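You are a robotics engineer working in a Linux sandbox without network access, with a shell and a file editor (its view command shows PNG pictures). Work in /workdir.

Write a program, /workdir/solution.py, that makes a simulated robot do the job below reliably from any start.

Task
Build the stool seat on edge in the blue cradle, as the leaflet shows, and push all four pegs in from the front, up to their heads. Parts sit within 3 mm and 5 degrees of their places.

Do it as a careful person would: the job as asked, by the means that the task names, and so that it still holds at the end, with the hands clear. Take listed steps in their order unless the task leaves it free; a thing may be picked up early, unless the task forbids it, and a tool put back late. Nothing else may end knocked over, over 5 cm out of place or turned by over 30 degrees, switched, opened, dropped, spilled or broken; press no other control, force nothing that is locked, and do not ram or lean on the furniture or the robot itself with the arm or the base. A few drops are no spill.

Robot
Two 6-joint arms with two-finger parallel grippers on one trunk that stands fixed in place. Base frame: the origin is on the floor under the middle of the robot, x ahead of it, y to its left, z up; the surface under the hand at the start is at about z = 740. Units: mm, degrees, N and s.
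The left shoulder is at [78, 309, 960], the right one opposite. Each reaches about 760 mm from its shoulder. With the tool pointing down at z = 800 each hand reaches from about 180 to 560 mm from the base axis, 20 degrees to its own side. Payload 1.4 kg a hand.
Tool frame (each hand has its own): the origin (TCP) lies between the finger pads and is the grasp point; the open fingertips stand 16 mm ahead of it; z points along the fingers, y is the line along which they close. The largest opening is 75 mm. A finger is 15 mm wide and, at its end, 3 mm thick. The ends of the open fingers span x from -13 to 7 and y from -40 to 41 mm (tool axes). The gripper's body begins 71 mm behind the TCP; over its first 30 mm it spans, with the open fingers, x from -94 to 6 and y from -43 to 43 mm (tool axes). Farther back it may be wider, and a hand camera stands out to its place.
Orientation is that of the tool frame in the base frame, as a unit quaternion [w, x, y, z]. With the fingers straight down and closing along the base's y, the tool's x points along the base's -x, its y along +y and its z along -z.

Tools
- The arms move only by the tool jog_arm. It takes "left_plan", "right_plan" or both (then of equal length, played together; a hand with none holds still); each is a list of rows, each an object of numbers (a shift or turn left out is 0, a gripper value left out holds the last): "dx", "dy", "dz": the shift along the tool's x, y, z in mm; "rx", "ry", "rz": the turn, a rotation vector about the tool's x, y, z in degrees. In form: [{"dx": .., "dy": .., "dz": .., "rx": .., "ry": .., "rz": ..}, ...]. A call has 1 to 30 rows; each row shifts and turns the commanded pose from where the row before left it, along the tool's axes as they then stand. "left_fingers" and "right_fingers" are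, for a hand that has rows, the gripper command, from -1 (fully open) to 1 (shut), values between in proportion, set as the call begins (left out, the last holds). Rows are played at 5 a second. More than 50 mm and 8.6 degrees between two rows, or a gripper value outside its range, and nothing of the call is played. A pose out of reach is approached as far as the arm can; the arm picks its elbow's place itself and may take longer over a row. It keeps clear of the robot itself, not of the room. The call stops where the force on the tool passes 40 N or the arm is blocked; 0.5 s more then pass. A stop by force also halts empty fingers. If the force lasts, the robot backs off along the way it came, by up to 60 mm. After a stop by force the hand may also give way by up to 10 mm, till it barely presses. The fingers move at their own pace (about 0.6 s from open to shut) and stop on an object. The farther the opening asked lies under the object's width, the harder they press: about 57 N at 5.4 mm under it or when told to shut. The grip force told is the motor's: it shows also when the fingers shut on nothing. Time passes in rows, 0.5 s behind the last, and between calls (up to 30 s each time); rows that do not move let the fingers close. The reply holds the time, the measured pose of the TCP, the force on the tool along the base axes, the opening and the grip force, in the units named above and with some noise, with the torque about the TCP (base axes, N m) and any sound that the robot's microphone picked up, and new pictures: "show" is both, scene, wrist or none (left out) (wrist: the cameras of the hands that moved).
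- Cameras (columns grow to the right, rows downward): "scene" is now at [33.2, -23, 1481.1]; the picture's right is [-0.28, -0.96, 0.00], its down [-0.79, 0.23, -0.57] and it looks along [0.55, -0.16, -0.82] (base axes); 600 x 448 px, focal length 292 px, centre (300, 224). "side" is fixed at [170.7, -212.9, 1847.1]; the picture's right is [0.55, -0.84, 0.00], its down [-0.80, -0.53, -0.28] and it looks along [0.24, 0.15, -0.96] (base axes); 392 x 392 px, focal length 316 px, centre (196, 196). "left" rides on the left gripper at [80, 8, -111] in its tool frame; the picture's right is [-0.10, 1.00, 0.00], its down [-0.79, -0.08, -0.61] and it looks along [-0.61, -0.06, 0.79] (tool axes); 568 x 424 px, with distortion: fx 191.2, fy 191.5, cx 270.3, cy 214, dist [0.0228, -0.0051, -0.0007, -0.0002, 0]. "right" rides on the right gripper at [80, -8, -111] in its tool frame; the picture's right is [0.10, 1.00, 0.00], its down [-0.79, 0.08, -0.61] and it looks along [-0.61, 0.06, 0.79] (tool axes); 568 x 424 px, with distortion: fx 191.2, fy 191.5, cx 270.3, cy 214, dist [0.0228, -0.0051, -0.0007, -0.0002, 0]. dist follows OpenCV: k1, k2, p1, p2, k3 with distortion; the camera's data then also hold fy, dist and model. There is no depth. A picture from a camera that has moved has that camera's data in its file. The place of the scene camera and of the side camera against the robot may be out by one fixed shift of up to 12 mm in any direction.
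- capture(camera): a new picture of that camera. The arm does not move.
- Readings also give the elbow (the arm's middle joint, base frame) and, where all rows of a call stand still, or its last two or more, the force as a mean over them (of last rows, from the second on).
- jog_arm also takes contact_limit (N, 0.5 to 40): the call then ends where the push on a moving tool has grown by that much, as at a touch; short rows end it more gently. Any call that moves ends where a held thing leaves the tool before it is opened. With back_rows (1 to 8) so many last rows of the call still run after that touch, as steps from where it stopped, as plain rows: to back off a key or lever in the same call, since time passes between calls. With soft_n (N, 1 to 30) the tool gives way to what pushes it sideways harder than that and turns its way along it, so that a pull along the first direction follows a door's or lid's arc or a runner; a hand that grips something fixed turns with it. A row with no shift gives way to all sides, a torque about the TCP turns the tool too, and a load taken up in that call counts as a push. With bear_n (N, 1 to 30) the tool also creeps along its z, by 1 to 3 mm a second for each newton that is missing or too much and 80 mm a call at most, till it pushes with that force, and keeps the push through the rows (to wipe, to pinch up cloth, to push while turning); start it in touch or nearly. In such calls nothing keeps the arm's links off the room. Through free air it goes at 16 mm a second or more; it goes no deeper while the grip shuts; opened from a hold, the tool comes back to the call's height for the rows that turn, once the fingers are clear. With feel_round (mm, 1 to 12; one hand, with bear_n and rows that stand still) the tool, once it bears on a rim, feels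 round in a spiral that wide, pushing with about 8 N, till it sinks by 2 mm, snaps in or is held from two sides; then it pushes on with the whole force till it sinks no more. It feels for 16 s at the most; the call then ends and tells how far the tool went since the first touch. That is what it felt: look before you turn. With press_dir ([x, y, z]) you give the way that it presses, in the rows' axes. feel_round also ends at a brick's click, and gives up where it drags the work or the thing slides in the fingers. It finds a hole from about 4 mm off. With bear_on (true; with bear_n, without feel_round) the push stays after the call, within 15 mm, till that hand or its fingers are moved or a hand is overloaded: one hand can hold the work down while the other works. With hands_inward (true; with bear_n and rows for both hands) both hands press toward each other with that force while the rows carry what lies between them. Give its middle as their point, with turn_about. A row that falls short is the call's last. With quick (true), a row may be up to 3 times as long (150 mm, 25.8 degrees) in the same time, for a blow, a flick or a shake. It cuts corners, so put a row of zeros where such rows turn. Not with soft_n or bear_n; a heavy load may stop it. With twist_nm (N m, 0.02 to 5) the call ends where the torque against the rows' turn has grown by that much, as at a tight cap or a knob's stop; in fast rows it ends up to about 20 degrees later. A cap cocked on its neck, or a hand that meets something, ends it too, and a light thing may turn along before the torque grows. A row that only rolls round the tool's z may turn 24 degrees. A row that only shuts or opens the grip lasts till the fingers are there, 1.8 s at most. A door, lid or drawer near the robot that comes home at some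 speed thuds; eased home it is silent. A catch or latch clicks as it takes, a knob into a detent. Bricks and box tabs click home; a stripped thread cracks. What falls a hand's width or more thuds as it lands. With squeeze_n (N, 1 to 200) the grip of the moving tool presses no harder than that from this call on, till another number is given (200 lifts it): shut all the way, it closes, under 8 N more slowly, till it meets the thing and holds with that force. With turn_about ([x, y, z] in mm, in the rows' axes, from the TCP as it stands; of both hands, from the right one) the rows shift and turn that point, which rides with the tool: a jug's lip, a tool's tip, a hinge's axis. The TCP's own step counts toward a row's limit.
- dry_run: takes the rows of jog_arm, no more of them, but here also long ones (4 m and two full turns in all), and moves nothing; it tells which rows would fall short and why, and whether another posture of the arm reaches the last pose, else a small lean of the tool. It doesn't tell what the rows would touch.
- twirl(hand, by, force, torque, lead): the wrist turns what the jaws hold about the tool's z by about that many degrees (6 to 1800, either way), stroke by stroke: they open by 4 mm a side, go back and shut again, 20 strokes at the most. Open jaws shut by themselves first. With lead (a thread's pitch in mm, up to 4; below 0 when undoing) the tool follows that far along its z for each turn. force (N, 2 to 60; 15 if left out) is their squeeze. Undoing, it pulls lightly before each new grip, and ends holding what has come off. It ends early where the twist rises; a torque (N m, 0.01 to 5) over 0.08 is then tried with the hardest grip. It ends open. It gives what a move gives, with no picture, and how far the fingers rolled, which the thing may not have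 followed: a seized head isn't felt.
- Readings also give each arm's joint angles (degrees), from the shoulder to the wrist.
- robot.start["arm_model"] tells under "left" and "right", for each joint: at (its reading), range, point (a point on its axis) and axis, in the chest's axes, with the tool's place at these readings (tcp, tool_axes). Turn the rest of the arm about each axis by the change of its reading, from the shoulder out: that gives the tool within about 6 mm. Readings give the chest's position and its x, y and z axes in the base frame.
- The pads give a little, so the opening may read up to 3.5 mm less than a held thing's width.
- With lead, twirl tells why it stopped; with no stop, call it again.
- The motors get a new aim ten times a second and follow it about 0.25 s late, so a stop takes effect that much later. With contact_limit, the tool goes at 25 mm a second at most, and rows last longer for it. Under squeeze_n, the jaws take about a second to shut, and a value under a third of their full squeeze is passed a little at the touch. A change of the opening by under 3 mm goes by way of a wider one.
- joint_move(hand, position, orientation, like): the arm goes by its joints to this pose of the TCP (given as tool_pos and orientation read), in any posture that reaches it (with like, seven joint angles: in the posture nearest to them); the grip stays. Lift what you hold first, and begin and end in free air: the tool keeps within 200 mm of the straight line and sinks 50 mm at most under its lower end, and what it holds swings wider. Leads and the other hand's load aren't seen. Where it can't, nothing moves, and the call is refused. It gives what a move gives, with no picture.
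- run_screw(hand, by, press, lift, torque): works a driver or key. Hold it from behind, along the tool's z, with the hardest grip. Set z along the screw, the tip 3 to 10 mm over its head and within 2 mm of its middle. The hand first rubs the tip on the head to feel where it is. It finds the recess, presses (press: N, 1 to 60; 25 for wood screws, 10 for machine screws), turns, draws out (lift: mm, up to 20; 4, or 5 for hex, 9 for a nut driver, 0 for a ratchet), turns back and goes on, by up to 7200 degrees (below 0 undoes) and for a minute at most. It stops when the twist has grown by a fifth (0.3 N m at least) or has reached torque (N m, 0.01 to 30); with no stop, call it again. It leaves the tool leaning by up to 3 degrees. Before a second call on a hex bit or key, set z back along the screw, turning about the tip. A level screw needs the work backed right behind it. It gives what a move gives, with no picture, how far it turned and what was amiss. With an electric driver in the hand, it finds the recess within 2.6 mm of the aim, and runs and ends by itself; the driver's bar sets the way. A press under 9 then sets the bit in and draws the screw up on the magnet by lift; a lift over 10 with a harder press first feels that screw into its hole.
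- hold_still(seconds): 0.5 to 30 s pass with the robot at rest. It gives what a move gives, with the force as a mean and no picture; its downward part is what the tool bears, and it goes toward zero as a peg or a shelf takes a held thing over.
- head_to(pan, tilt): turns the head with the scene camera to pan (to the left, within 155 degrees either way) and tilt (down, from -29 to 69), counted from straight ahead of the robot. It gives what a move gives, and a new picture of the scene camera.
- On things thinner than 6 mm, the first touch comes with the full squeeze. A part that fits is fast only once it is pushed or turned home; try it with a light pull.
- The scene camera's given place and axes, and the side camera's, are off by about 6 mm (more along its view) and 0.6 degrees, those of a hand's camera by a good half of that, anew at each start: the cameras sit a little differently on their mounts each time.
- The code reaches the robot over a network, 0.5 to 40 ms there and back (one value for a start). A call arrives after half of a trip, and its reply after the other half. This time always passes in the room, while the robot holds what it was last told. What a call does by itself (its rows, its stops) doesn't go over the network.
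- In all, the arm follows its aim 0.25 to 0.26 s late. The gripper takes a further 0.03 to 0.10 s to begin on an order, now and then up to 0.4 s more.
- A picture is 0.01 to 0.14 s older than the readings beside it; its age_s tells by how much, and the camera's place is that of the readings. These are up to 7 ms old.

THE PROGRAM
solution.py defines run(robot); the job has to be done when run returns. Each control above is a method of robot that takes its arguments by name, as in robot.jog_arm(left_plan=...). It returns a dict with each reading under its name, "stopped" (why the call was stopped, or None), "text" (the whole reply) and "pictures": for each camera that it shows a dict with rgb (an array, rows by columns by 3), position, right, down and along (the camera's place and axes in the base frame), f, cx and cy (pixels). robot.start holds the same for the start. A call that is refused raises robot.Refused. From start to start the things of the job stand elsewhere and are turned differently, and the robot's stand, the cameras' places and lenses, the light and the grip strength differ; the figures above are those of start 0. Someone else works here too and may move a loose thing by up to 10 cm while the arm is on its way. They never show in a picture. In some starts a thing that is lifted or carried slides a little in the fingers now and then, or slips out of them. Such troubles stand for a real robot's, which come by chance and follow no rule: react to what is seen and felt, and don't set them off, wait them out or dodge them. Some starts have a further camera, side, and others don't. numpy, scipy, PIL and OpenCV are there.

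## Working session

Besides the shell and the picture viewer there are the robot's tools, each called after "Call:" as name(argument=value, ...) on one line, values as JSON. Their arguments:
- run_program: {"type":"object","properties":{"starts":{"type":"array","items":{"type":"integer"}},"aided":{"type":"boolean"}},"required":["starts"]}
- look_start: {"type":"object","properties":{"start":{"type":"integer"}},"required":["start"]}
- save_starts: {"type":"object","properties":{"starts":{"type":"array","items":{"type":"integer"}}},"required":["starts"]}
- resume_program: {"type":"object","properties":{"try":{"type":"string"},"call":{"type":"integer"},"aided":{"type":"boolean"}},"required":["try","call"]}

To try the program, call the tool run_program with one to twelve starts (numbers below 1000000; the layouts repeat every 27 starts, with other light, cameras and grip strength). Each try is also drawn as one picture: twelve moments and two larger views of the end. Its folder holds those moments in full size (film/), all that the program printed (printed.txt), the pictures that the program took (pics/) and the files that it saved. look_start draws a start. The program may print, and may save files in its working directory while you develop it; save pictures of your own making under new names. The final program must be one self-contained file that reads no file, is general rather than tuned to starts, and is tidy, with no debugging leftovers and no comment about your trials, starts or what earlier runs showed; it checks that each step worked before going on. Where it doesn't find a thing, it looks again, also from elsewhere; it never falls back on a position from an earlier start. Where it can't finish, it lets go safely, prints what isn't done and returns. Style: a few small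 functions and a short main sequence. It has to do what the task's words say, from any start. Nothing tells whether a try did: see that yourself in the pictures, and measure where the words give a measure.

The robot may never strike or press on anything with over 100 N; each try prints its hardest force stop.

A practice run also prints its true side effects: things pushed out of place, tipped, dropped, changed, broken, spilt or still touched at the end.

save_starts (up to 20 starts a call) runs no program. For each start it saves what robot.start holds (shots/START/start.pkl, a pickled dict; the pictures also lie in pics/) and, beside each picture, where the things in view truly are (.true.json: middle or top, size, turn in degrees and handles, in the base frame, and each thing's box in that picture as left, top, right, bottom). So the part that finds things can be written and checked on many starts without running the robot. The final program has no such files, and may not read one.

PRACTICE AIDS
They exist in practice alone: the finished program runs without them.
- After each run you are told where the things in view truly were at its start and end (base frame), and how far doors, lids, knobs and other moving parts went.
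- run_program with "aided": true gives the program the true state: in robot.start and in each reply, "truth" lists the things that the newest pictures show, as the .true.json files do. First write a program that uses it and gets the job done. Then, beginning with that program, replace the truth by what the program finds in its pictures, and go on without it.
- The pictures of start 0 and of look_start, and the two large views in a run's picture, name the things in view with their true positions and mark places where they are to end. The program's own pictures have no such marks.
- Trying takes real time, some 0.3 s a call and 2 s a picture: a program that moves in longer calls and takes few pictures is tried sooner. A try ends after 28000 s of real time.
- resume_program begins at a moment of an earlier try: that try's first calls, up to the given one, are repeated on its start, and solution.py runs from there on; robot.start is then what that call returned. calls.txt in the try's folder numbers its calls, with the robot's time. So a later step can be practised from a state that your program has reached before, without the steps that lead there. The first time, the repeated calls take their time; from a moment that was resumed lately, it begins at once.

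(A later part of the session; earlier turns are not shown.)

Call:
run_program(starts=[106,107,108,109,110,112,113,114,115,116,165,192], aided=true)

```text
start 106: the program ran to its end; ended at 1030 s after 406 calls; force stops 0; side effects: none; picture: runs/061_start106/film.png
truly, at the start (base frame, mm): seat slat middle [413.0, 306.0, 859.0], turned -81.0 degrees; seat slat middle [492.0, 318.0, 859.0], turned -81.0 degrees; seat slat middle [571.0, 330.0, 859.0], turned -81.0 degrees; mortised rail middle [485.0, -324.0, 764.0], turned 2.0 degrees; square peg middle [460.0, 202.0, 756.0], turned -81.0 degrees; square peg middle [434.0, -256.0, 756.0], turned -88.0 degrees; mortised rail middle [438.0, -435.0, 763.0], turned 149.0 degrees; square peg middle [559.0, 217.0, 756.0], turned -81.0 degrees; square peg middle [534.0, -253.0, 756.0], turned -88.0 degrees; seat cradle middle [507.0, -20.0, 770.0], turned -90.0 degrees; parts board middle [485.0, -319.0, 744.0], turned -88.0 degrees; parts board middle [499.0, 274.0, 759.0], turned -81.0 degrees
truly, at the end (base frame, mm): seat slat middle [508.0, 52.0, 884.0], turned -90.0 degrees; seat slat middle [508.0, -20.0, 884.0], turned -90.0 degrees; seat slat middle [508.0, -92.0, 884.0], turned -91.0 degrees; mortised rail middle [508.0, -20.0, 789.0], turned 90.0 degrees; square peg middle [496.0, 52.0, 789.0], turned -90.0 degrees; square peg middle [496.0, -93.0, 789.0], turned -90.0 degrees; mortised rail middle [508.0, -20.0, 979.0], turned -90.0 degrees; square peg middle [496.0, 52.0, 979.0], turned -90.0 degrees; square peg middle [496.0, -92.0, 979.0], turned -90.0 degrees; parts board middle [485.0, -319.0, 744.0], turned -88.0 degrees; parts board middle [498.0, 273.0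, 759.0], turned -81.0 degrees
survey 3 p0.46 p0.50 p0.68 p0.71 r0.75 r0.76 s0.40 s0.60 s0.75
br 0.5; ls 1.8; ms 0.5; rs -3.9; tr 0.1; lptr 5.4; lptr -0.3; rptr 7.3; rptr -0.1; lpbr 4.3; lpbr 1.2; rpbr 4.2; rpbr 0.5; review 0.5 1.5 0.3 1.3; The seat is built and all four pegs are home.

start 107: the program ran to its end; ended at 1070 s after 406 calls; force stops 0; side effects: none; picture: runs/061_start107/film.png
truly, at the start (base frame, mm): seat slat middle [396.0, 414.0, 859.0], turned -89.0 degrees; seat slat middle [476.0, 416.0, 859.0], turned -89.0 degrees; seat slat middle [555.0, 418.0, 859.0], turned -89.0 degrees; mortised rail middle [507.0, -200.0, 764.0], turned 0.0 degrees; square peg middle [428.0, 305.0, 756.0], turned -89.0 degrees; square peg middle [457.0, -130.0, 756.0], turned -90.0 degrees; mortised rail middle [560.0, -391.0, 755.0], turned 169.0 degrees; square peg middle [528.0, 307.0, 756.0], turned -89.0 degrees; square peg middle [557.0, -130.0, 756.0], turned -90.0 degrees; parts board middle [476.0, 371.0, 759.0], turned -89.0 degrees; parts board middle [507.0, -195.0, 744.0], turned -90.0 degrees
truly, at the end (base frame, mm): seat slat middle [508.0, 151.0, 884.0], turned -90.0 degrees; seat slat middle [508.0, 79.0, 884.0], turned -90.0 degrees; seat slat middle [508.0, 7.0, 884.0], turned -90.0 degrees; mortised rail middle [508.0, 79.0, 789.0], turned 90.0 degrees; square peg middle [496.0, 7.0, 789.0], turned -90.0 degrees; square peg middle [496.0, 151.0, 979.0], turned -90.0 degrees; mortised rail middle [508.0, 80.0, 979.0], turned -90.0 degrees; square peg middle [496.0, 152.0, 789.0], turned -90.0 degrees; square peg middle [496.0, 8.0, 979.0], turned -90.0 degrees; parts board middle [476.0, 371.0, 759.0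], turned -89.0 degrees
survey 3 p0.55 p0.55 p0.59 p0.69 r0.67 r0.78 s0.53 s0.56 s0.56
br 0.0; ls 1.7; ms 0.5; rs -0.2; tr 1.0; lptr 7.5; lptr 0.7; rptr 3.7; rptr 0.2; lpbr 4.4; lpbr 0.2; rpbr 4.4; rpbr 0.3; review 0.9 0.7 1.5 0.7; The seat is built and all four pegs are home.

start 108: the program ran to its end; ended at 1188 s after 441 calls; force stops 0; side effects: none; picture: runs/061_start108/film.png
truly, at the start (base frame, mm): seat slat middle [456.0, 206.0, 859.0], turned -95.0 degrees; seat slat middle [535.0, 198.0, 859.0], turned -95.0 degrees; seat slat middle [615.0, 191.0, 859.0], turned -95.0 degrees; mortised rail middle [489.0, -402.0, 764.0], turned 7.0 degrees; square peg middle [476.0, 93.0, 756.0], turned -95.0 degrees; square peg middle [431.0, -338.0, 756.0], turned -83.0 degrees; mortised rail middle [477.0, -496.0, 764.0], turned 17.0 degrees; square peg middle [575.0, 84.0, 756.0], turned -95.0 degrees; square peg middle [531.0, -327.0, 756.0], turned -83.0 degrees; seat cradle middle [507.0, -120.0, 770.0], turned -90.0 degrees; parts board middle [488.0, -397.0, 744.0], turned -83.0 degrees; parts board middle [531.0, 153.0, 759.0], turned -95.0 degrees
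truly, at the end (base frame, mm): seat slat middle [509.0, -48.0, 884.0], turned -90.0 degrees; seat slat middle [509.0, -120.0, 884.0], turned -90.0 degrees; seat slat middle [508.0, -192.0, 884.0], turned -90.0 degrees; mortised rail middle [509.0, -120.0, 789.0], turned 90.0 degrees; square peg middle [497.0, -47.0, 979.0], turned -90.0 degrees; square peg middle [496.0, -192.0, 789.0], turned -90.0 degrees; mortised rail middle [509.0, -120.0, 979.0], turned 90.0 degrees; square peg middle [497.0, -48.0, 789.0], turned -90.0 degrees; square peg middle [497.0, -192.0, 979.0], turned -90.0 degrees; parts board middle [488.0, -397.0, 744.0], turned -83.0 degrees
survey 3 p0.39 p0.50 p0.55 p0.66 r0.69 r0.81 s0.48 s0.57 s0.57
br 0.2; ls 1.6; ms 0.7; rs -0.3; tr -0.1; lptr 3.6; lptr 0.3; rptr 4.4; right peg of the top rail: the part does not go home
rptr -0.0; survey 3 p0.44 p0.61
lpbr 7.5; lpbr -1.3; rpbr 5.7; rpbr 0.6; review 0.6 -0.3 0.1 2.2; last check: a peg has come loose
rpbr 0.0; review 0.5 0.8 0.5 0.4; The seat is built and all four pegs are home.

start 109: the program ran to its end; ended at 826 s after 274 calls; force stops 0; side effects: none; picture: runs/061_start109/film.png
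truly, at the start (base frame, mm): seat slat middle [431.0, 317.0, 859.0], turned -83.0 degrees; seat slat middle [510.0, 326.0, 859.0], turned -83.0 degrees; seat slat middle [590.0, 335.0, 859.0], turned -83.0 degrees; mortised rail middle [481.0, -316.0, 764.0], turned -13.0 degrees; square peg middle [474.0, 211.0, 756.0], turned -83.0 degrees; square peg middle [448.0, -236.0, 756.0], turned -103.0 degrees; mortised rail middle [514.0, -383.0, 764.0], turned -22.0 degrees; square peg middle [573.0, 223.0, 756.0], turned -83.0 degrees; square peg middle [546.0, -258.0, 756.0], turned -103.0 degrees; seat cradle middle [507.0, -20.0, 770.0], turned -90.0 degrees; parts board middle [483.0, -311.0, 744.0], turned -103.0 degrees; parts board middle [516.0, 281.0, 759.0], turned -83.0 degrees
truly, at the end (base frame, mm): seat slat middle [507.0, 52.0, 884.0], turned -90.0 degrees; seat slat middle [507.0, -21.0, 884.0], turned -90.0 degrees; seat slat middle [507.0, -93.0, 884.0], turned -90.0 degrees; mortised rail middle [507.0, -20.0, 979.0], turned -90.0 degrees; square peg middle [473.0, 211.0, 756.0], turned -83.0 degrees; square peg middle [448.0, -236.0, 756.0], turned -103.0 degrees; mortised rail middle [507.0, -21.0, 789.0], turned 90.0 degrees; square peg middle [573.0, 223.0, 756.0], turned -83.0 degrees; square peg middle [546.0, -258.0, 756.0], turned -103.0 degrees; parts board middle [483.0, -311.0, 744.0], turned -103.0 degrees; parts board middle [515.0, 281.0, 759.0], turned -83.0 degrees
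survey 4 p0.37 p0.38 p0.48 p0.57 r0.62 r0.71 s0.56 s0.66 s0.68
br 1.4; ls 1.2; ms 0.4; rs -0.6; top rail: the part is not where it was
survey 3 p0.48 p0.50 p0.55 p0.60 r0.78
top rail: the right hand does not reach far enough
top rail: the right hand does not reach far enough
top rail: the right hand does not reach far enough
top rail: the right hand does not reach far enough
tr -0.5; survey 5 p0.45 p0.50 p0.52 p0.62
left peg of the top rail: the cradle has been moved
Not done: left peg of the top rail, right peg of the top rail, left peg of the bottom rail, right peg of the bottom rail.

start 110: the program ran to its end; ended at 1160 s after 444 calls; force stops 0; side effects: none; picture: runs/061_start110/film.png
truly, at the start (base frame, mm): seat slat middle [420.0, 247.0, 859.0], turned -91.0 degrees; seat slat middle [500.0, 246.0, 859.0], turned -91.0 degrees; seat slat middle [580.0, 245.0, 859.0], turned -91.0 degrees; mortised rail middle [367.0, -116.0, 755.0], turned 103.0 degrees; square peg middle [449.0, 136.0, 756.0], turned -91.0 degrees; square peg middle [472.0, -328.0, 756.0], turned -87.0 degrees; mortised rail middle [469.0, -506.0, 762.0], turned -168.0 degrees; square peg middle [549.0, 135.0, 756.0], turned -91.0 degrees; square peg middle [572.0, -324.0, 756.0], turned -87.0 degrees; parts board middle [524.0, -391.0, 744.0], turned -87.0 degrees; parts board middle [500.0, 201.0, 759.0], turned -91.0 degrees
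truly, at the end (base frame, mm): seat slat middle [508.0, -49.0, 884.0], turned -90.0 degrees; seat slat middle [508.0, -121.0, 884.0], turned -90.0 degrees; seat slat middle [508.0, -193.0, 884.0], turned -90.0 degrees; mortised rail middle [508.0, -121.0, 789.0], turned 90.0 degrees; square peg middle [496.0, -49.0, 979.0], turned -90.0 degrees; square peg middle [496.0, -193.0, 789.0], turned -90.0 degrees; mortised rail middle [508.0, -121.0, 979.0], turned -90.0 degrees; square peg middle [496.0, -49.0, 789.0], turned -90.0 degrees; square peg middle [496.0, -192.0, 979.0], turned -90.0 degrees; parts board middle [525.0, -393.0, 744.0], turned -87.0 degrees; parts board middle [499.0, 200.0, 759.0], turned -90.0 degrees
survey 3 p0.43 p0.45 p0.53 p0.64 r0.46 r0.82 s0.58 s0.59 s0.65
br -0.7; ls 0.0; ms -0.3; rs 0.4; tr -0.5; lptr 4.8; lptr 0.6; rptr 7.8; rptr -0.3; lpbr 5.4; lpbr 0.4; right peg of the bottom rail: the part is not where it was
survey 3 p0.59
rpbr 5.5; rpbr 0.6; review 0.9 -0.4 0.3 -0.2; The seat is built and all four pegs are home.

start 112: the program ran to its end; ended at 1019 s after 392 calls; force stops 0; side effects: none; picture: runs/061_start112/film.png
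truly, at the start (base frame, mm): seat slat middle [397.0, 434.0, 859.0], turned -85.0 degrees; seat slat middle [476.0, 441.0, 859.0], turned -85.0 degrees; seat slat middle [556.0, 448.0, 859.0], turned -85.0 degrees; mortised rail middle [524.0, -208.0, 764.0], turned -3.0 degrees; square peg middle [437.0, 327.0, 756.0], turned -85.0 degrees; square peg middle [478.0, -135.0, 756.0], turned -93.0 degrees; mortised rail middle [498.0, -316.0, 762.0], turned -12.0 degrees; square peg middle [536.0, 336.0, 756.0], turned -85.0 degrees; square peg middle [578.0, -141.0, 756.0], turned -93.0 degrees; parts board middle [480.0, 396.0, 759.0], turned -85.0 degrees; parts board middle [524.0, -203.0, 744.0], turned -93.0 degrees
truly, at the end (base frame, mm): seat slat middle [508.0, 151.0, 884.0], turned -90.0 degrees; seat slat middle [508.0, 80.0, 884.0], turned -90.0 degrees; seat slat middle [508.0, 7.0, 884.0], turned -90.0 degrees; mortised rail middle [508.0, 79.0, 789.0], turned 90.0 degrees; square peg middle [496.0, 8.0, 789.0], turned -90.0 degrees; square peg middle [496.0, 151.0, 789.0], turned -90.0 degrees; mortised rail middle [508.0, 79.0, 979.0], turned 90.0 degrees; square peg middle [496.0, 151.0, 979.0], turned -90.0 degrees; square peg middle [496.0, 8.0, 979.0], turned -90.0 degrees; parts board middle [479.0, 396.0, 759.0], turned -85.0 degrees
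survey 3 p0.54 p0.61 p0.65 p0.75 r0.45 r0.69 s0.52 s0.53 s0.61
br -1.6; ls -1.0; ms 1.7; rs 0.5; tr 0.8; lptr 7.0; lptr 0.3; rptr 5.5; rptr -0.3; lpbr 7.6; lpbr 0.2; rpbr 7.9; rpbr 0.4; review 1.2 0.2 0.5 1.4; The seat is built and all four pegs are home.

start 113: the program ran to its end; ended at 1036 s after 386 calls; force stops 0; side effects: none; picture: runs/061_start113/film.png
truly, at the start (base frame, mm): seat slat middle [424.0, 204.0, 859.0], turned -94.0 degrees; seat slat middle [504.0, 197.0, 859.0], turned -94.0 degrees; seat slat middle [583.0, 191.0, 859.0], turned -94.0 degrees; mortised rail middle [489.0, -429.0, 764.0], turned -10.0 degrees; square peg middle [446.0, 92.0, 756.0], turned -94.0 degrees; square peg middle [453.0, -351.0, 756.0], turned -100.0 degrees; mortised rail middle [524.0, -508.0, 764.0], turned 176.0 degrees; square peg middle [545.0, 84.0, 756.0], turned -94.0 degrees; square peg middle [551.0, -369.0, 756.0], turned -100.0 degrees; seat cradle middle [507.0, -120.0, 770.0], turned -90.0 degrees; parts board middle [490.0, -424.0, 744.0], turned -100.0 degrees; parts board middle [500.0, 153.0, 759.0], turned -94.0 degrees
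truly, at the end (base frame, mm): seat slat middle [507.0, -48.0, 884.0], turned -90.0 degrees; seat slat middle [508.0, -120.0, 884.0], turned -90.0 degrees; seat slat middle [508.0, -192.0, 884.0], turned -90.0 degrees; mortised rail middle [508.0, -120.0, 979.0], turned 90.0 degrees; square peg middle [495.0, -49.0, 979.0], turned -89.0 degrees; square peg middle [496.0, -192.0, 789.0], turned -90.0 degrees; mortised rail middle [507.0, -121.0, 789.0], turned -90.0 degrees; square peg middle [495.0, -49.0, 789.0], turned -89.0 degrees; square peg middle [496.0, -192.0, 979.0], turned -90.0 degrees; parts board middle [490.0, -424.0, 744.0], turned -100.0 degrees
survey 3 p0.33 p0.38 p0.43 p0.60 r0.66 r0.69 s0.48 s0.57 s0.64
br 1.2; ls -0.0; ms 3.0; rs 0.1; tr -0.3; lptr 4.1; lptr 0.0; rptr 7.5; rptr 0.6; lpbr 3.6; lpbr 0.5; rpbr 4.7; rpbr 0.5; review 0.4 0.1 0.2 0.2; The seat is built and all four pegs are home.

start 114: the program ran to its end; ended at 1308 s after 482 calls; force stops 0; side effects: none; picture: runs/061_start114/film.png
truly, at the start (base frame, mm): seat slat middle [408.0, 326.0, 859.0], turned -82.0 degrees; seat slat middle [487.0, 337.0, 859.0], turned -82.0 degrees; seat slat middle [566.0, 348.0, 859.0], turned -82.0 degrees; mortised rail middle [507.0, -307.0, 764.0], turned 10.0 degrees; square peg middle [453.0, 221.0, 756.0], turned -82.0 degrees; square peg middle [447.0, -247.0, 756.0], turned -80.0 degrees; mortised rail middle [463.0, -438.0, 762.0], turned -25.0 degrees; square peg middle [552.0, 235.0, 756.0], turned -82.0 degrees; square peg middle [546.0, -230.0, 756.0], turned -80.0 degrees; parts board middle [507.0, -302.0, 744.0], turned -80.0 degrees; parts board middle [493.0, 292.0, 759.0], turned -82.0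 degrees
truly, at the end (base frame, mm): seat slat middle [508.0, 52.0, 884.0], turned -90.0 degrees; seat slat middle [508.0, -20.0, 884.0], turned -90.0 degrees; seat slat middle [508.0, -92.0, 884.0], turned -90.0 degrees; mortised rail middle [508.0, -20.0, 979.0], turned -90.0 degrees; square peg middle [496.0, -92.0, 789.0], turned -90.0 degrees; square peg middle [496.0, -92.0, 979.0], turned -90.0 degrees; mortised rail middle [508.0, -20.0, 789.0], turned 90.0 degrees; square peg middle [496.0, 52.0, 789.0], turned -90.0 degrees; square peg middle [496.0, 52.0, 979.0], turned -90.0 degrees; parts board middle [492.0, 292.0, 759.0], turned -82.0 degrees; parts board middle [507.0, -302.0, 744.0], turned -80.0 degrees
survey 3 p0.46 p0.50 p0.59 p0.69 r0.69 r0.85 s0.47 s0.66 s0.73
br 0.3; ls 1.9; ms 0.6; rs -0.1; top rail: the right hand does not reach far enough
top rail: the right hand does not reach far enough
top rail: the right hand does not reach far enough
tr -0.1; survey 5 p0.48 p0.56 p0.59 p0.72
lptr 7.6; lptr -0.4; rptr 8.5; rptr 0.2; lpbr 5.3; lpbr 0.4; rpbr 3.6; rpbr 0.3; review 1.8 0.1 0.4 1.8; last check: a peg has come loose
lptr 1.3; review -0.2 0.8 0.2 0.7; The seat is built and all four pegs are home.

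start 115: the program ran to its end; ended at 1110 s after 433 calls; force stops 0; side effects: none; picture: runs/061_start115/film.png
truly, at the start (base frame, mm): seat slat middle [406.0, 293.0, 859.0], turned -89.0 degrees; seat slat middle [486.0, 294.0, 859.0], turned -89.0 degrees; seat slat middle [566.0, 295.0, 859.0], turned -89.0 degrees; mortised rail middle [491.0, -450.0, 755.0], turned 175.0 degrees; square peg middle [438.0, 184.0, 756.0], turned -89.0 degrees; square peg middle [435.0, -220.0, 756.0], turned -89.0 degrees; mortised rail middle [565.0, -349.0, 764.0], turned -168.0 degrees; square peg middle [537.0, 185.0, 756.0], turned -89.0 degrees; square peg middle [535.0, -218.0, 756.0], turned -89.0 degrees; seat cradle middle [507.0, -20.0, 770.0], turned -90.0 degrees; parts board middle [486.0, 249.0, 759.0], turned -89.0 degrees; parts board middle [485.0, -284.0, 744.0], turned -89.0 degrees
truly, at the end (base frame, mm): seat slat middle [508.0, 52.0, 884.0], turned -90.0 degrees; seat slat middle [508.0, -20.0, 884.0], turned -90.0 degrees; seat slat middle [508.0, -92.0, 884.0], turned -90.0 degrees; mortised rail middle [508.0, -20.0, 979.0], turned -90.0 degrees; square peg middle [496.0, 52.0, 789.0], turned -90.0 degrees; square peg middle [496.0, -92.0, 789.0], turned -90.0 degrees; mortised rail middle [508.0, -20.0, 789.0], turned -90.0 degrees; square peg middle [496.0, 52.0, 979.0], turned -90.0 degrees; square peg middle [496.0, -92.0, 979.0], turned -90.0 degrees; parts board middle [485.0, -284.0, 744.0], turned -89.0 degrees; parts board middle [486.0, 249.0, 759.0], turned -89.0 degrees
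survey 3 p0.42 p0.44 p0.52 p0.67 r0.65 r0.76 s0.48 s0.50 s0.54
br 0.2; ls 2.4; ms 0.1; rs -0.3; tr 0.1; left peg of the top rail: the part is not where it was
survey 3 p0.38 p0.41 p0.42 p0.57
lptr 3.6; lptr 0.4; rptr 3.6; rptr 0.3; lpbr 7.1; lpbr -0.2; rpbr 5.2; rpbr 0.1; review 0.5 1.4 0.4 -0.4; The seat is built and all four pegs are home.

start 116: the program ran to its end; ended at 1066 s after 416 calls; force stops 0; side effects: none; picture: runs/061_start116/film.png
truly, at the start (base frame, mm): seat slat middle [452.0, 339.0, 859.0], turned -91.0 degrees; seat slat middle [532.0, 337.0, 859.0], turned -91.0 degrees; seat slat middle [612.0, 335.0, 859.0], turned -91.0 degrees; mortised rail middle [517.0, -303.0, 764.0], turned -3.0 degrees; square peg middle [479.0, 228.0, 756.0], turned -91.0 degrees; square peg middle [472.0, -230.0, 756.0], turned -93.0 degrees; mortised rail middle [470.0, -407.0, 763.0], turned 153.0 degrees; square peg middle [579.0, 226.0, 756.0], turned -91.0 degrees; square peg middle [572.0, -236.0, 756.0], turned -93.0 degrees; parts board middle [518.0, -298.0, 744.0], turned -93.0 degrees; parts board middle [530.0, 292.0, 759.0], turned -91.0 degrees
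truly, at the end (base frame, mm): seat slat middle [508.0, 52.0, 884.0], turned -90.0 degrees; seat slat middle [508.0, -20.0, 884.0], turned -90.0 degrees; seat slat middle [508.0, -92.0, 884.0], turned -90.0 degrees; mortised rail middle [508.0, -20.0, 979.0], turned 90.0 degrees; square peg middle [496.0, -92.0, 789.0], turned -90.0 degrees; square peg middle [496.0, 52.0, 789.0], turned -90.0 degrees; mortised rail middle [508.0, -20.0, 789.0], turned -90.0 degrees; square peg middle [496.0, 52.0, 979.0], turned -91.0 degrees; square peg middle [496.0, -92.0, 979.0], turned -90.0 degrees; parts board middle [530.0, 292.0, 759.0], turned -91.0 degrees; parts board middle [518.0, -298.0, 744.0], turned -93.0 degrees
survey 3 p0.37 p0.45 p0.48 p0.49 r0.73 r0.78 s0.56 s0.56 s0.64
br -0.2; ls 2.0; ms 1.8; rs 0.2; top rail: the cradle has been moved
tr -0.7; survey 3 p0.41 p0.51 p0.55 p0.57
lptr 3.8; lptr 0.1; rptr 4.1; rptr -0.1; lpbr 4.7; lpbr 0.2; rpbr 5.6; rpbr 0.2; review 1.7 0.7 0.3 0.3; The seat is built and all four pegs are home.

start 165: the program ran to its end; ended at 896 s after 329 calls; force stops 0; side effects: none; picture: runs/061_start165/film.png
truly, at the start (base frame, mm): seat slat middle [512.0, -15.0, 859.0], turned -135.0 degrees; seat slat middle [569.0, -72.0, 859.0], turned -135.0 degrees; seat slat middle [625.0, -128.0, 859.0], turned -135.0 degrees; mortised rail middle [116.0, -720.0, 755.0], turned -52.0 degrees; square peg middle [456.0, -114.0, 756.0], turned -135.0 degrees; square peg middle [199.0, -451.0, 756.0], turned -133.0 degrees; mortised rail middle [355.0, -548.0, 764.0], turned -120.0 degrees; square peg middle [527.0, -185.0, 756.0], turned -135.0 degrees; square peg middle [272.0, -518.0, 756.0], turned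 -133.0 degrees; seat cradle middle [380.0, -337.0, 770.0], turned -135.0 degrees; parts board middle [191.0, -532.0, 744.0], turned -133.0 degrees; seat leaflet middle [585.0, -542.0, 873.0], turned -135.0 degrees; parts board middle [537.0, -103.0, 759.0], turned -135.0 degrees
truly, at the end (base frame, mm): seat slat middle [386.0, -222.0, 882.0], turned 148.0 degrees; seat slat middle [327.0, -185.0, 867.0], turned 148.0 degrees; seat slat middle [267.0, -147.0, 852.0], turned 148.0 degrees; mortised rail middle [341.0, -199.0, 774.0], turned -32.0 degrees; square peg middle [364.0, -199.0, 747.0], turned -122.0 degrees; square peg middle [199.0, -451.0, 756.0], turned -133.0 degrees; mortised rail middle [312.0, -170.0, 960.0], turned -32.0 degrees; square peg middle [508.0, -182.0, 756.0], turned -136.0 degrees; square peg middle [272.0, -518.0, 756.0], turned -133.0 degrees; parts board middle [191.0, -532.0, 744.0], turned -133.0 degrees; seat cradle middle [380.0, -337.0, 770.0], turned -135.0 degrees; seat leaflet middle [585.0, -542.0, 873.0], turned -135.0 degrees
survey 3 p0.40 p0.48 p0.49 p0.65 r0.47 r0.59 s0.51 s0.62 s0.63
bottom rail: the right arm stopped: stopped in row 22 (right hand): the arm was blocked; the commanded pose is now the measured one
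br 0.1; survey 3 p0.44 p0.52 p0.54 p0.61 r0.57 s0.52 s0.63 s0.66
ls -0.6; ms 0.5; rs 0.8; tr -0.7; left peg of the top rail: the part is not where it was
survey 5 p0.46 p0.51 p0.57 p0.68
left peg of the top rail: the part did not go in
left peg of the top rail: the work is not to be seen in its place
left peg of the top rail: the right arm stopped: out of reach
left peg of the top rail: the work is not to be seen in its place
Not done: left peg of the top rail, right peg of the top rail, left peg of the bottom rail, right peg of the bottom rail.

start 192: the program ran to its end; ended at 1205 s after 448 calls; force stops 0; side effects: none; picture: runs/061_start192/film.png
truly, at the start (base frame, mm): seat slat middle [512.0, -15.0, 859.0], turned -135.0 degrees; seat slat middle [569.0, -72.0, 859.0], turned -135.0 degrees; seat slat middle [625.0, -128.0, 859.0], turned -135.0 degrees; mortised rail middle [116.0, -720.0, 755.0], turned -52.0 degrees; square peg middle [456.0, -114.0, 756.0], turned -135.0 degrees; square peg middle [199.0, -451.0, 756.0], turned -133.0 degrees; mortised rail middle [355.0, -548.0, 764.0], turned -120.0 degrees; square peg middle [527.0, -185.0, 756.0], turned -135.0 degrees; square peg middle [272.0, -518.0, 756.0], turned -133.0 degrees; seat cradle middle [380.0, -337.0, 770.0], turned -135.0 degrees; parts board middle [191.0, -532.0, 744.0], turned -133.0 degrees; seat leaflet middle [585.0, -542.0, 873.0], turned -135.0 degrees
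truly, at the end (base frame, mm): seat slat middle [431.0, -287.0, 884.0], turned -135.0 degrees; seat slat middle [380.0, -338.0, 884.0], turned -135.0 degrees; seat slat middle [329.0, -389.0, 884.0], turned -135.0 degrees; mortised rail middle [380.0, -338.0, 789.0], turned 45.0 degrees; square peg middle [423.0, -278.0, 979.0], turned -135.0 degrees; square peg middle [321.0, -380.0, 789.0], turned -45.0 degrees; mortised rail middle [380.0, -338.0, 979.0], turned 45.0 degrees; square peg middle [321.0, -380.0, 979.0], turned -135.0 degrees; square peg middle [423.0, -279.0, 789.0], turned -135.0 degrees; parts board middle [191.0, -532.0, 744.0], turned -133.0 degrees; seat cradle middle [380.0, -337.0, 770.0], turned -135.0 degrees; seat leaflet middle [585.0, -542.0, 873.0], turned -135.0 degrees
survey 3 p0.53 p0.58 p0.58 p0.67 r0.40 r0.63 s0.52 s0.56 s0.57
bottom rail: the part is not where it was
survey 3 p0.37 p0.54 p0.59 p0.62 r0.36 r0.60 s0.56 s0.56 s0.58
br 0.0; ls -0.9; ms -0.4; rs -0.1; tr 0.9; lptr 3.6; lptr -0.0; rptr 4.1; rptr -0.5; lpbr 6.8; lpbr -0.2; rpbr 3.6; rpbr 0.5; review 0.8 -0.7 0.5 0.8; The seat is built and all four pegs are home.
```

```bash
cd /workdir; ls; ls runs | tail -30; wc -l src/*.py
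```

```text
dev
pics
runs
shots
solution.py
src
src_v1
src_v10
src_v2
src_v3
src_v4
src_v5
src_v6
src_v7
src_v8
src_v9
src_v9cant
start0
tmp
054_start57
055_start57
056_start100
056_start101
056_start102
056_start103
056_start104
056_start105
056_start111
056_start117
056_start138
056_start97
056_start98
056_start99
057_start100
058_start138
059_start138
060_start138
061_start106
061_start107
061_start108
061_start109
061_start110
061_start112
061_start113
061_start114
061_start115
061_start116
061_start165
061_start192
   71 src/a_geometry.py
   96 src/b_shapes.py
  174 src/c_tracker.py
  307 src/d_arm.py
  210 src/e_bench.py
  138 src/f_finding.py
  159 src/g_grasps.py
  286 src/h_steps.py
  256 src/i_joining.py
 1697 total
```

```bash
cd /workdir; cat src/a_geometry.py src/b_shapes.py
```

```text
"""Builds the stool seat on edge in the cradle: rail, three slats, top rail, four pegs.

Every part is found and tracked by fitting the edges of its model to the camera pictures. The
arms are soft and their readings inexact, so each arm is calibrated on the cradle as it works,
and every part is lined up by sight before it is pushed home. Units: mm, degrees, N.
"""
import contextlib
import functools
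import itertools

import cv2
import numpy as np
from numpy.linalg import inv, norm, solve
from scipy.ndimage import gaussian_filter
from scipy.spatial import ConvexHull, cKDTree
from scipy.spatial.transform import Rotation

RNG = np.random.default_rng(0)
EYE = np.eye(4)
UP = np.array([0., 0., 1.])
SIDES = (-1, 1)


class Setback(Exception):
    """A step did not work out; the job goes on from what the cameras then show."""


# ---------------------------------------------------------------- poses

def pose(position=(0, 0, 0), axes=EYE[:3, :3]):
    T = np.eye(4)
    T[:3, :3], T[:3, 3] = axes, position
    return T


def twist(v):
    """The pose of a shift v[:3] and a rotation vector v[3:]."""
    return pose(v[:3], cv2.Rodrigues(np.radians(np.array(v[3:], float)))[0])


def untwist(T):
    return np.r_[T[:3, 3], Rotation.from_matrix(T[:3, :3]).as_rotvec(degrees=True)]


def shift(x=0, y=0, z=0):
    return pose((x, y, z))


def turn(x=0, y=0, z=0):
    return twist((0, 0, 0, x, y, z))


def apply(T, points):
    return np.asarray(points, float) @ T[:3, :3].T + T[:3, 3]


def adjoint(T):
    """Turns small twists in the frame T into twists in the frame that T is given in."""
    A = np.zeros((6, 6))
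    A[:3, :3] = A[3:, 3:] = T[:3, :3]
    A[:3, 3:] = np.radians(np.cross(T[:3, 3], T[:3, :3].T).T)
    return A


def spread(*sigmas):
    """The covariance of a twist, from six deviations or one for shifts and one for turns."""
    return np.diag(np.repeat(np.square(sigmas, dtype=float), 6 // len(sigmas)))


def box(x0, x1, y0, y1, z0, z1):
    return list(itertools.product((x0, x1), (y0, y1), (z0, z1)))


# ---------------------------------------------------------------- models of the things

class Shape:
    """Convex solids and flat marks, with points sampled along their edges."""

    def __init__(self, solids, marks=(), spacing=2.5):
        solids = [np.array(corners, float) for corners in solids]
        self.bounds = [(v.min(0), v.max(0)) for v in solids]
        self.hulls, edges = [], []
        for v in solids:
            planes = ConvexHull(v).equations
            planes = planes[np.unique(planes.round(4) + 0., axis=0, return_index=True)[1]]
            on = np.abs(v @ planes[:, :3].T + planes[:, 3]) < 1e-3
            self.hulls.append(planes)
            edges += [(v[i], v[j], planes[on[i] & on[j]]) for i in range(len(v)) for j in range(i)
                      if (on[i] & on[j]).sum() == 2]
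        for line, normal in marks:
            line, plane = np.array(line, float), np.r_[normal, -np.dot(normal, line[0])]
            edges += [(a, b, np.array([plane, plane])) for a, b in zip(line, line[1:])]
        samples = [(a + (b - a) * (k + .5) / n, (b - a) / n, faces, number)
                   for number, (a, b, faces) in enumerate(edges)
                   for n in [int(norm(b - a) / spacing)] for k in range(n)]
        self.points, self.steps, self.faces, self.edge = map(np.array, zip(*samples))
        self.size = norm(self.points, axis=1).max()
        bend = (self.faces[:, 0, :3] * self.faces[:, 1, :3]).sum(1)
        self.blunt = (bend > .5) & (bend < .9999)

    @property
    def core(self):
        """Some points well inside the main solid."""
        low, high = self.bounds[0]
        return (low + high) / 2 + (high - low) * np.array(list(itertools.product((-.3, .3), (-.4, -.15, .15, .4), (-.3, .3))))

    def holds(self, points):
        return np.any([(points @ planes[:, :3].T + planes[:, 3] < 0).all(1) for planes in self.hulls], 0)

    def hides(self, eye, points):
        """Which of the points the solids hide from the eye."""
        result = np.zeros(len(points), bool)
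        for planes in self.hulls:
            rate = (points - eye) @ planes[:, :3].T + 1e-9
            t = -(planes[:, :3] @ eye + planes[:, 3] + .3) / rate
            result |= np.where(rate < 0, t, 0).max(1) < np.where(rate > 0, t, 1).min(1).clip(None, 1)
        return result


def opening(axis, level, centre, half):
    """The rim of a rectangular hole in the face that lies at that level along the axis."""
    rim = np.array([(-1, -1), (1, -1), (1, 1), (-1, 1), (-1, -1)]) * half + centre
    return np.insert(rim.astype(float), axis, level, axis=1), np.sign(level) * np.eye(3)[axis]


def tapered(axis, *sections):
    """The corners of a bar along the axis; a section is its level and two half widths."""
    return [np.insert(np.array([a * u, b * v], float), axis, level)
            for level, u, v in sections for a in SIDES for b in SIDES]


def cradle_solids():
    solids = [box(-70.3, 66.8, -140, 140, 3.4, 20.1), box(-23.8, 28.3, -135, 135, 20.1, 33.2)]
    for s in SIDES:
        solids.append([(x, s * y, z) for y in (40.4, 110.8) for x, z in
                       ((12.9, 33.2), (23.2, 33.2), (23.2, 60), (15.9, 60), (12.9, 57))])
        solids.append([(x, s * y, z) for x in (-19.6, 19.8) for y, z in
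                       ((116.2, 33.2), (133.6, 33.2), (133.6, 50), (120.3, 50), (116.2, 47))])
        solids.append([(x, s * y, z) for y in (98.4, 114.7) for x, z in
                       ((-13, 33.2), (-23.1, 33.2), (-23.1, 41), (-15.1, 41), (-13, 39))])
    return solids


# In the cradle's axes: x from the front to the back, y along the rails, z up.
PITCH = 72
CRADLE = Shape(cradle_solids(), spacing=3)
RAIL = Shape([box(-12, 12, -115, 115, -15, 15)],
             [opening(2, 15 * s, (0, y), (4.25, 15.25)) for s in SIDES for y in (-PITCH, 0, PITCH)]
             + [opening(0, 12 * s, (y, 0), (3.4, 3.4)) for s in SIDES for y in (-PITCH, PITCH)], 2)
SLAT_SOLIDS = [box(-6.8, 6.8, -26.8, 26.8, -79.5, 79.5),
               *(tapered(2, (79.5 * s, 4, 15), (106 * s, 4, 15), (109 * s, 2.25, 13.25)) for s in SIDES)]
SLAT_HOLES = [opening(0, 4 * s, (0, z), (3.65, 3.65)) for s in SIDES for z in (-95, 95)]
SOCKET_SOLID = box(-21, 21, -32, 32, -110, -81)
SLAT, SOCKET = Shape(SLAT_SOLIDS, SLAT_HOLES, 1.5), Shape([SOCKET_SOLID])
STORED_SLAT = Shape([*SLAT_SOLIDS[::2], SOCKET_SOLID], SLAT_HOLES[1::2])
PEG = Shape([box(-22.5, -.7, -6.55, 6.55, -6.55, 6.55), tapered(0, (-.7, 3, 3), (19.5, 3, 3), (22.5, 1.5, 1.5))],
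            spacing=1)
FLIPS = [EYE, turn(x=180), turn(y=180), turn(z=180)]
SYMMETRIES = {RAIL: FLIPS, SLAT: FLIPS, PEG: [turn(x=a) for a in (0, 90, 180, 270)]}

# In the tool's axes; a finger's y counts from its pad.
FINGER_OUTLINE = np.array([(-62, 3.7, -40), (-6.5, -.5, 14), (6.9, .2, 16), (4, 5.1, 13),
                           (4, 6.35, -2), (3, 13.2, -18), (2, 25.8, -45)])
FINGER_SECTIONS = np.array([(16, -12, 7, 3), (-2, -26, 6, 6.5), (-45, -66, 3, 26), (-68, -86, 2, 31)])
FINGERS = [Shape([[(x, s * y, z) for z, x0, x1, thick in FINGER_SECTIONS for x in (x0, x1) for y in (0, thick)]],
                 spacing=20) for s in SIDES]
PALM = Shape([box(-94, 6, -45, 45, -101, -62), box(-76, -12, -32, 32, -170, -101)], spacing=20)
```

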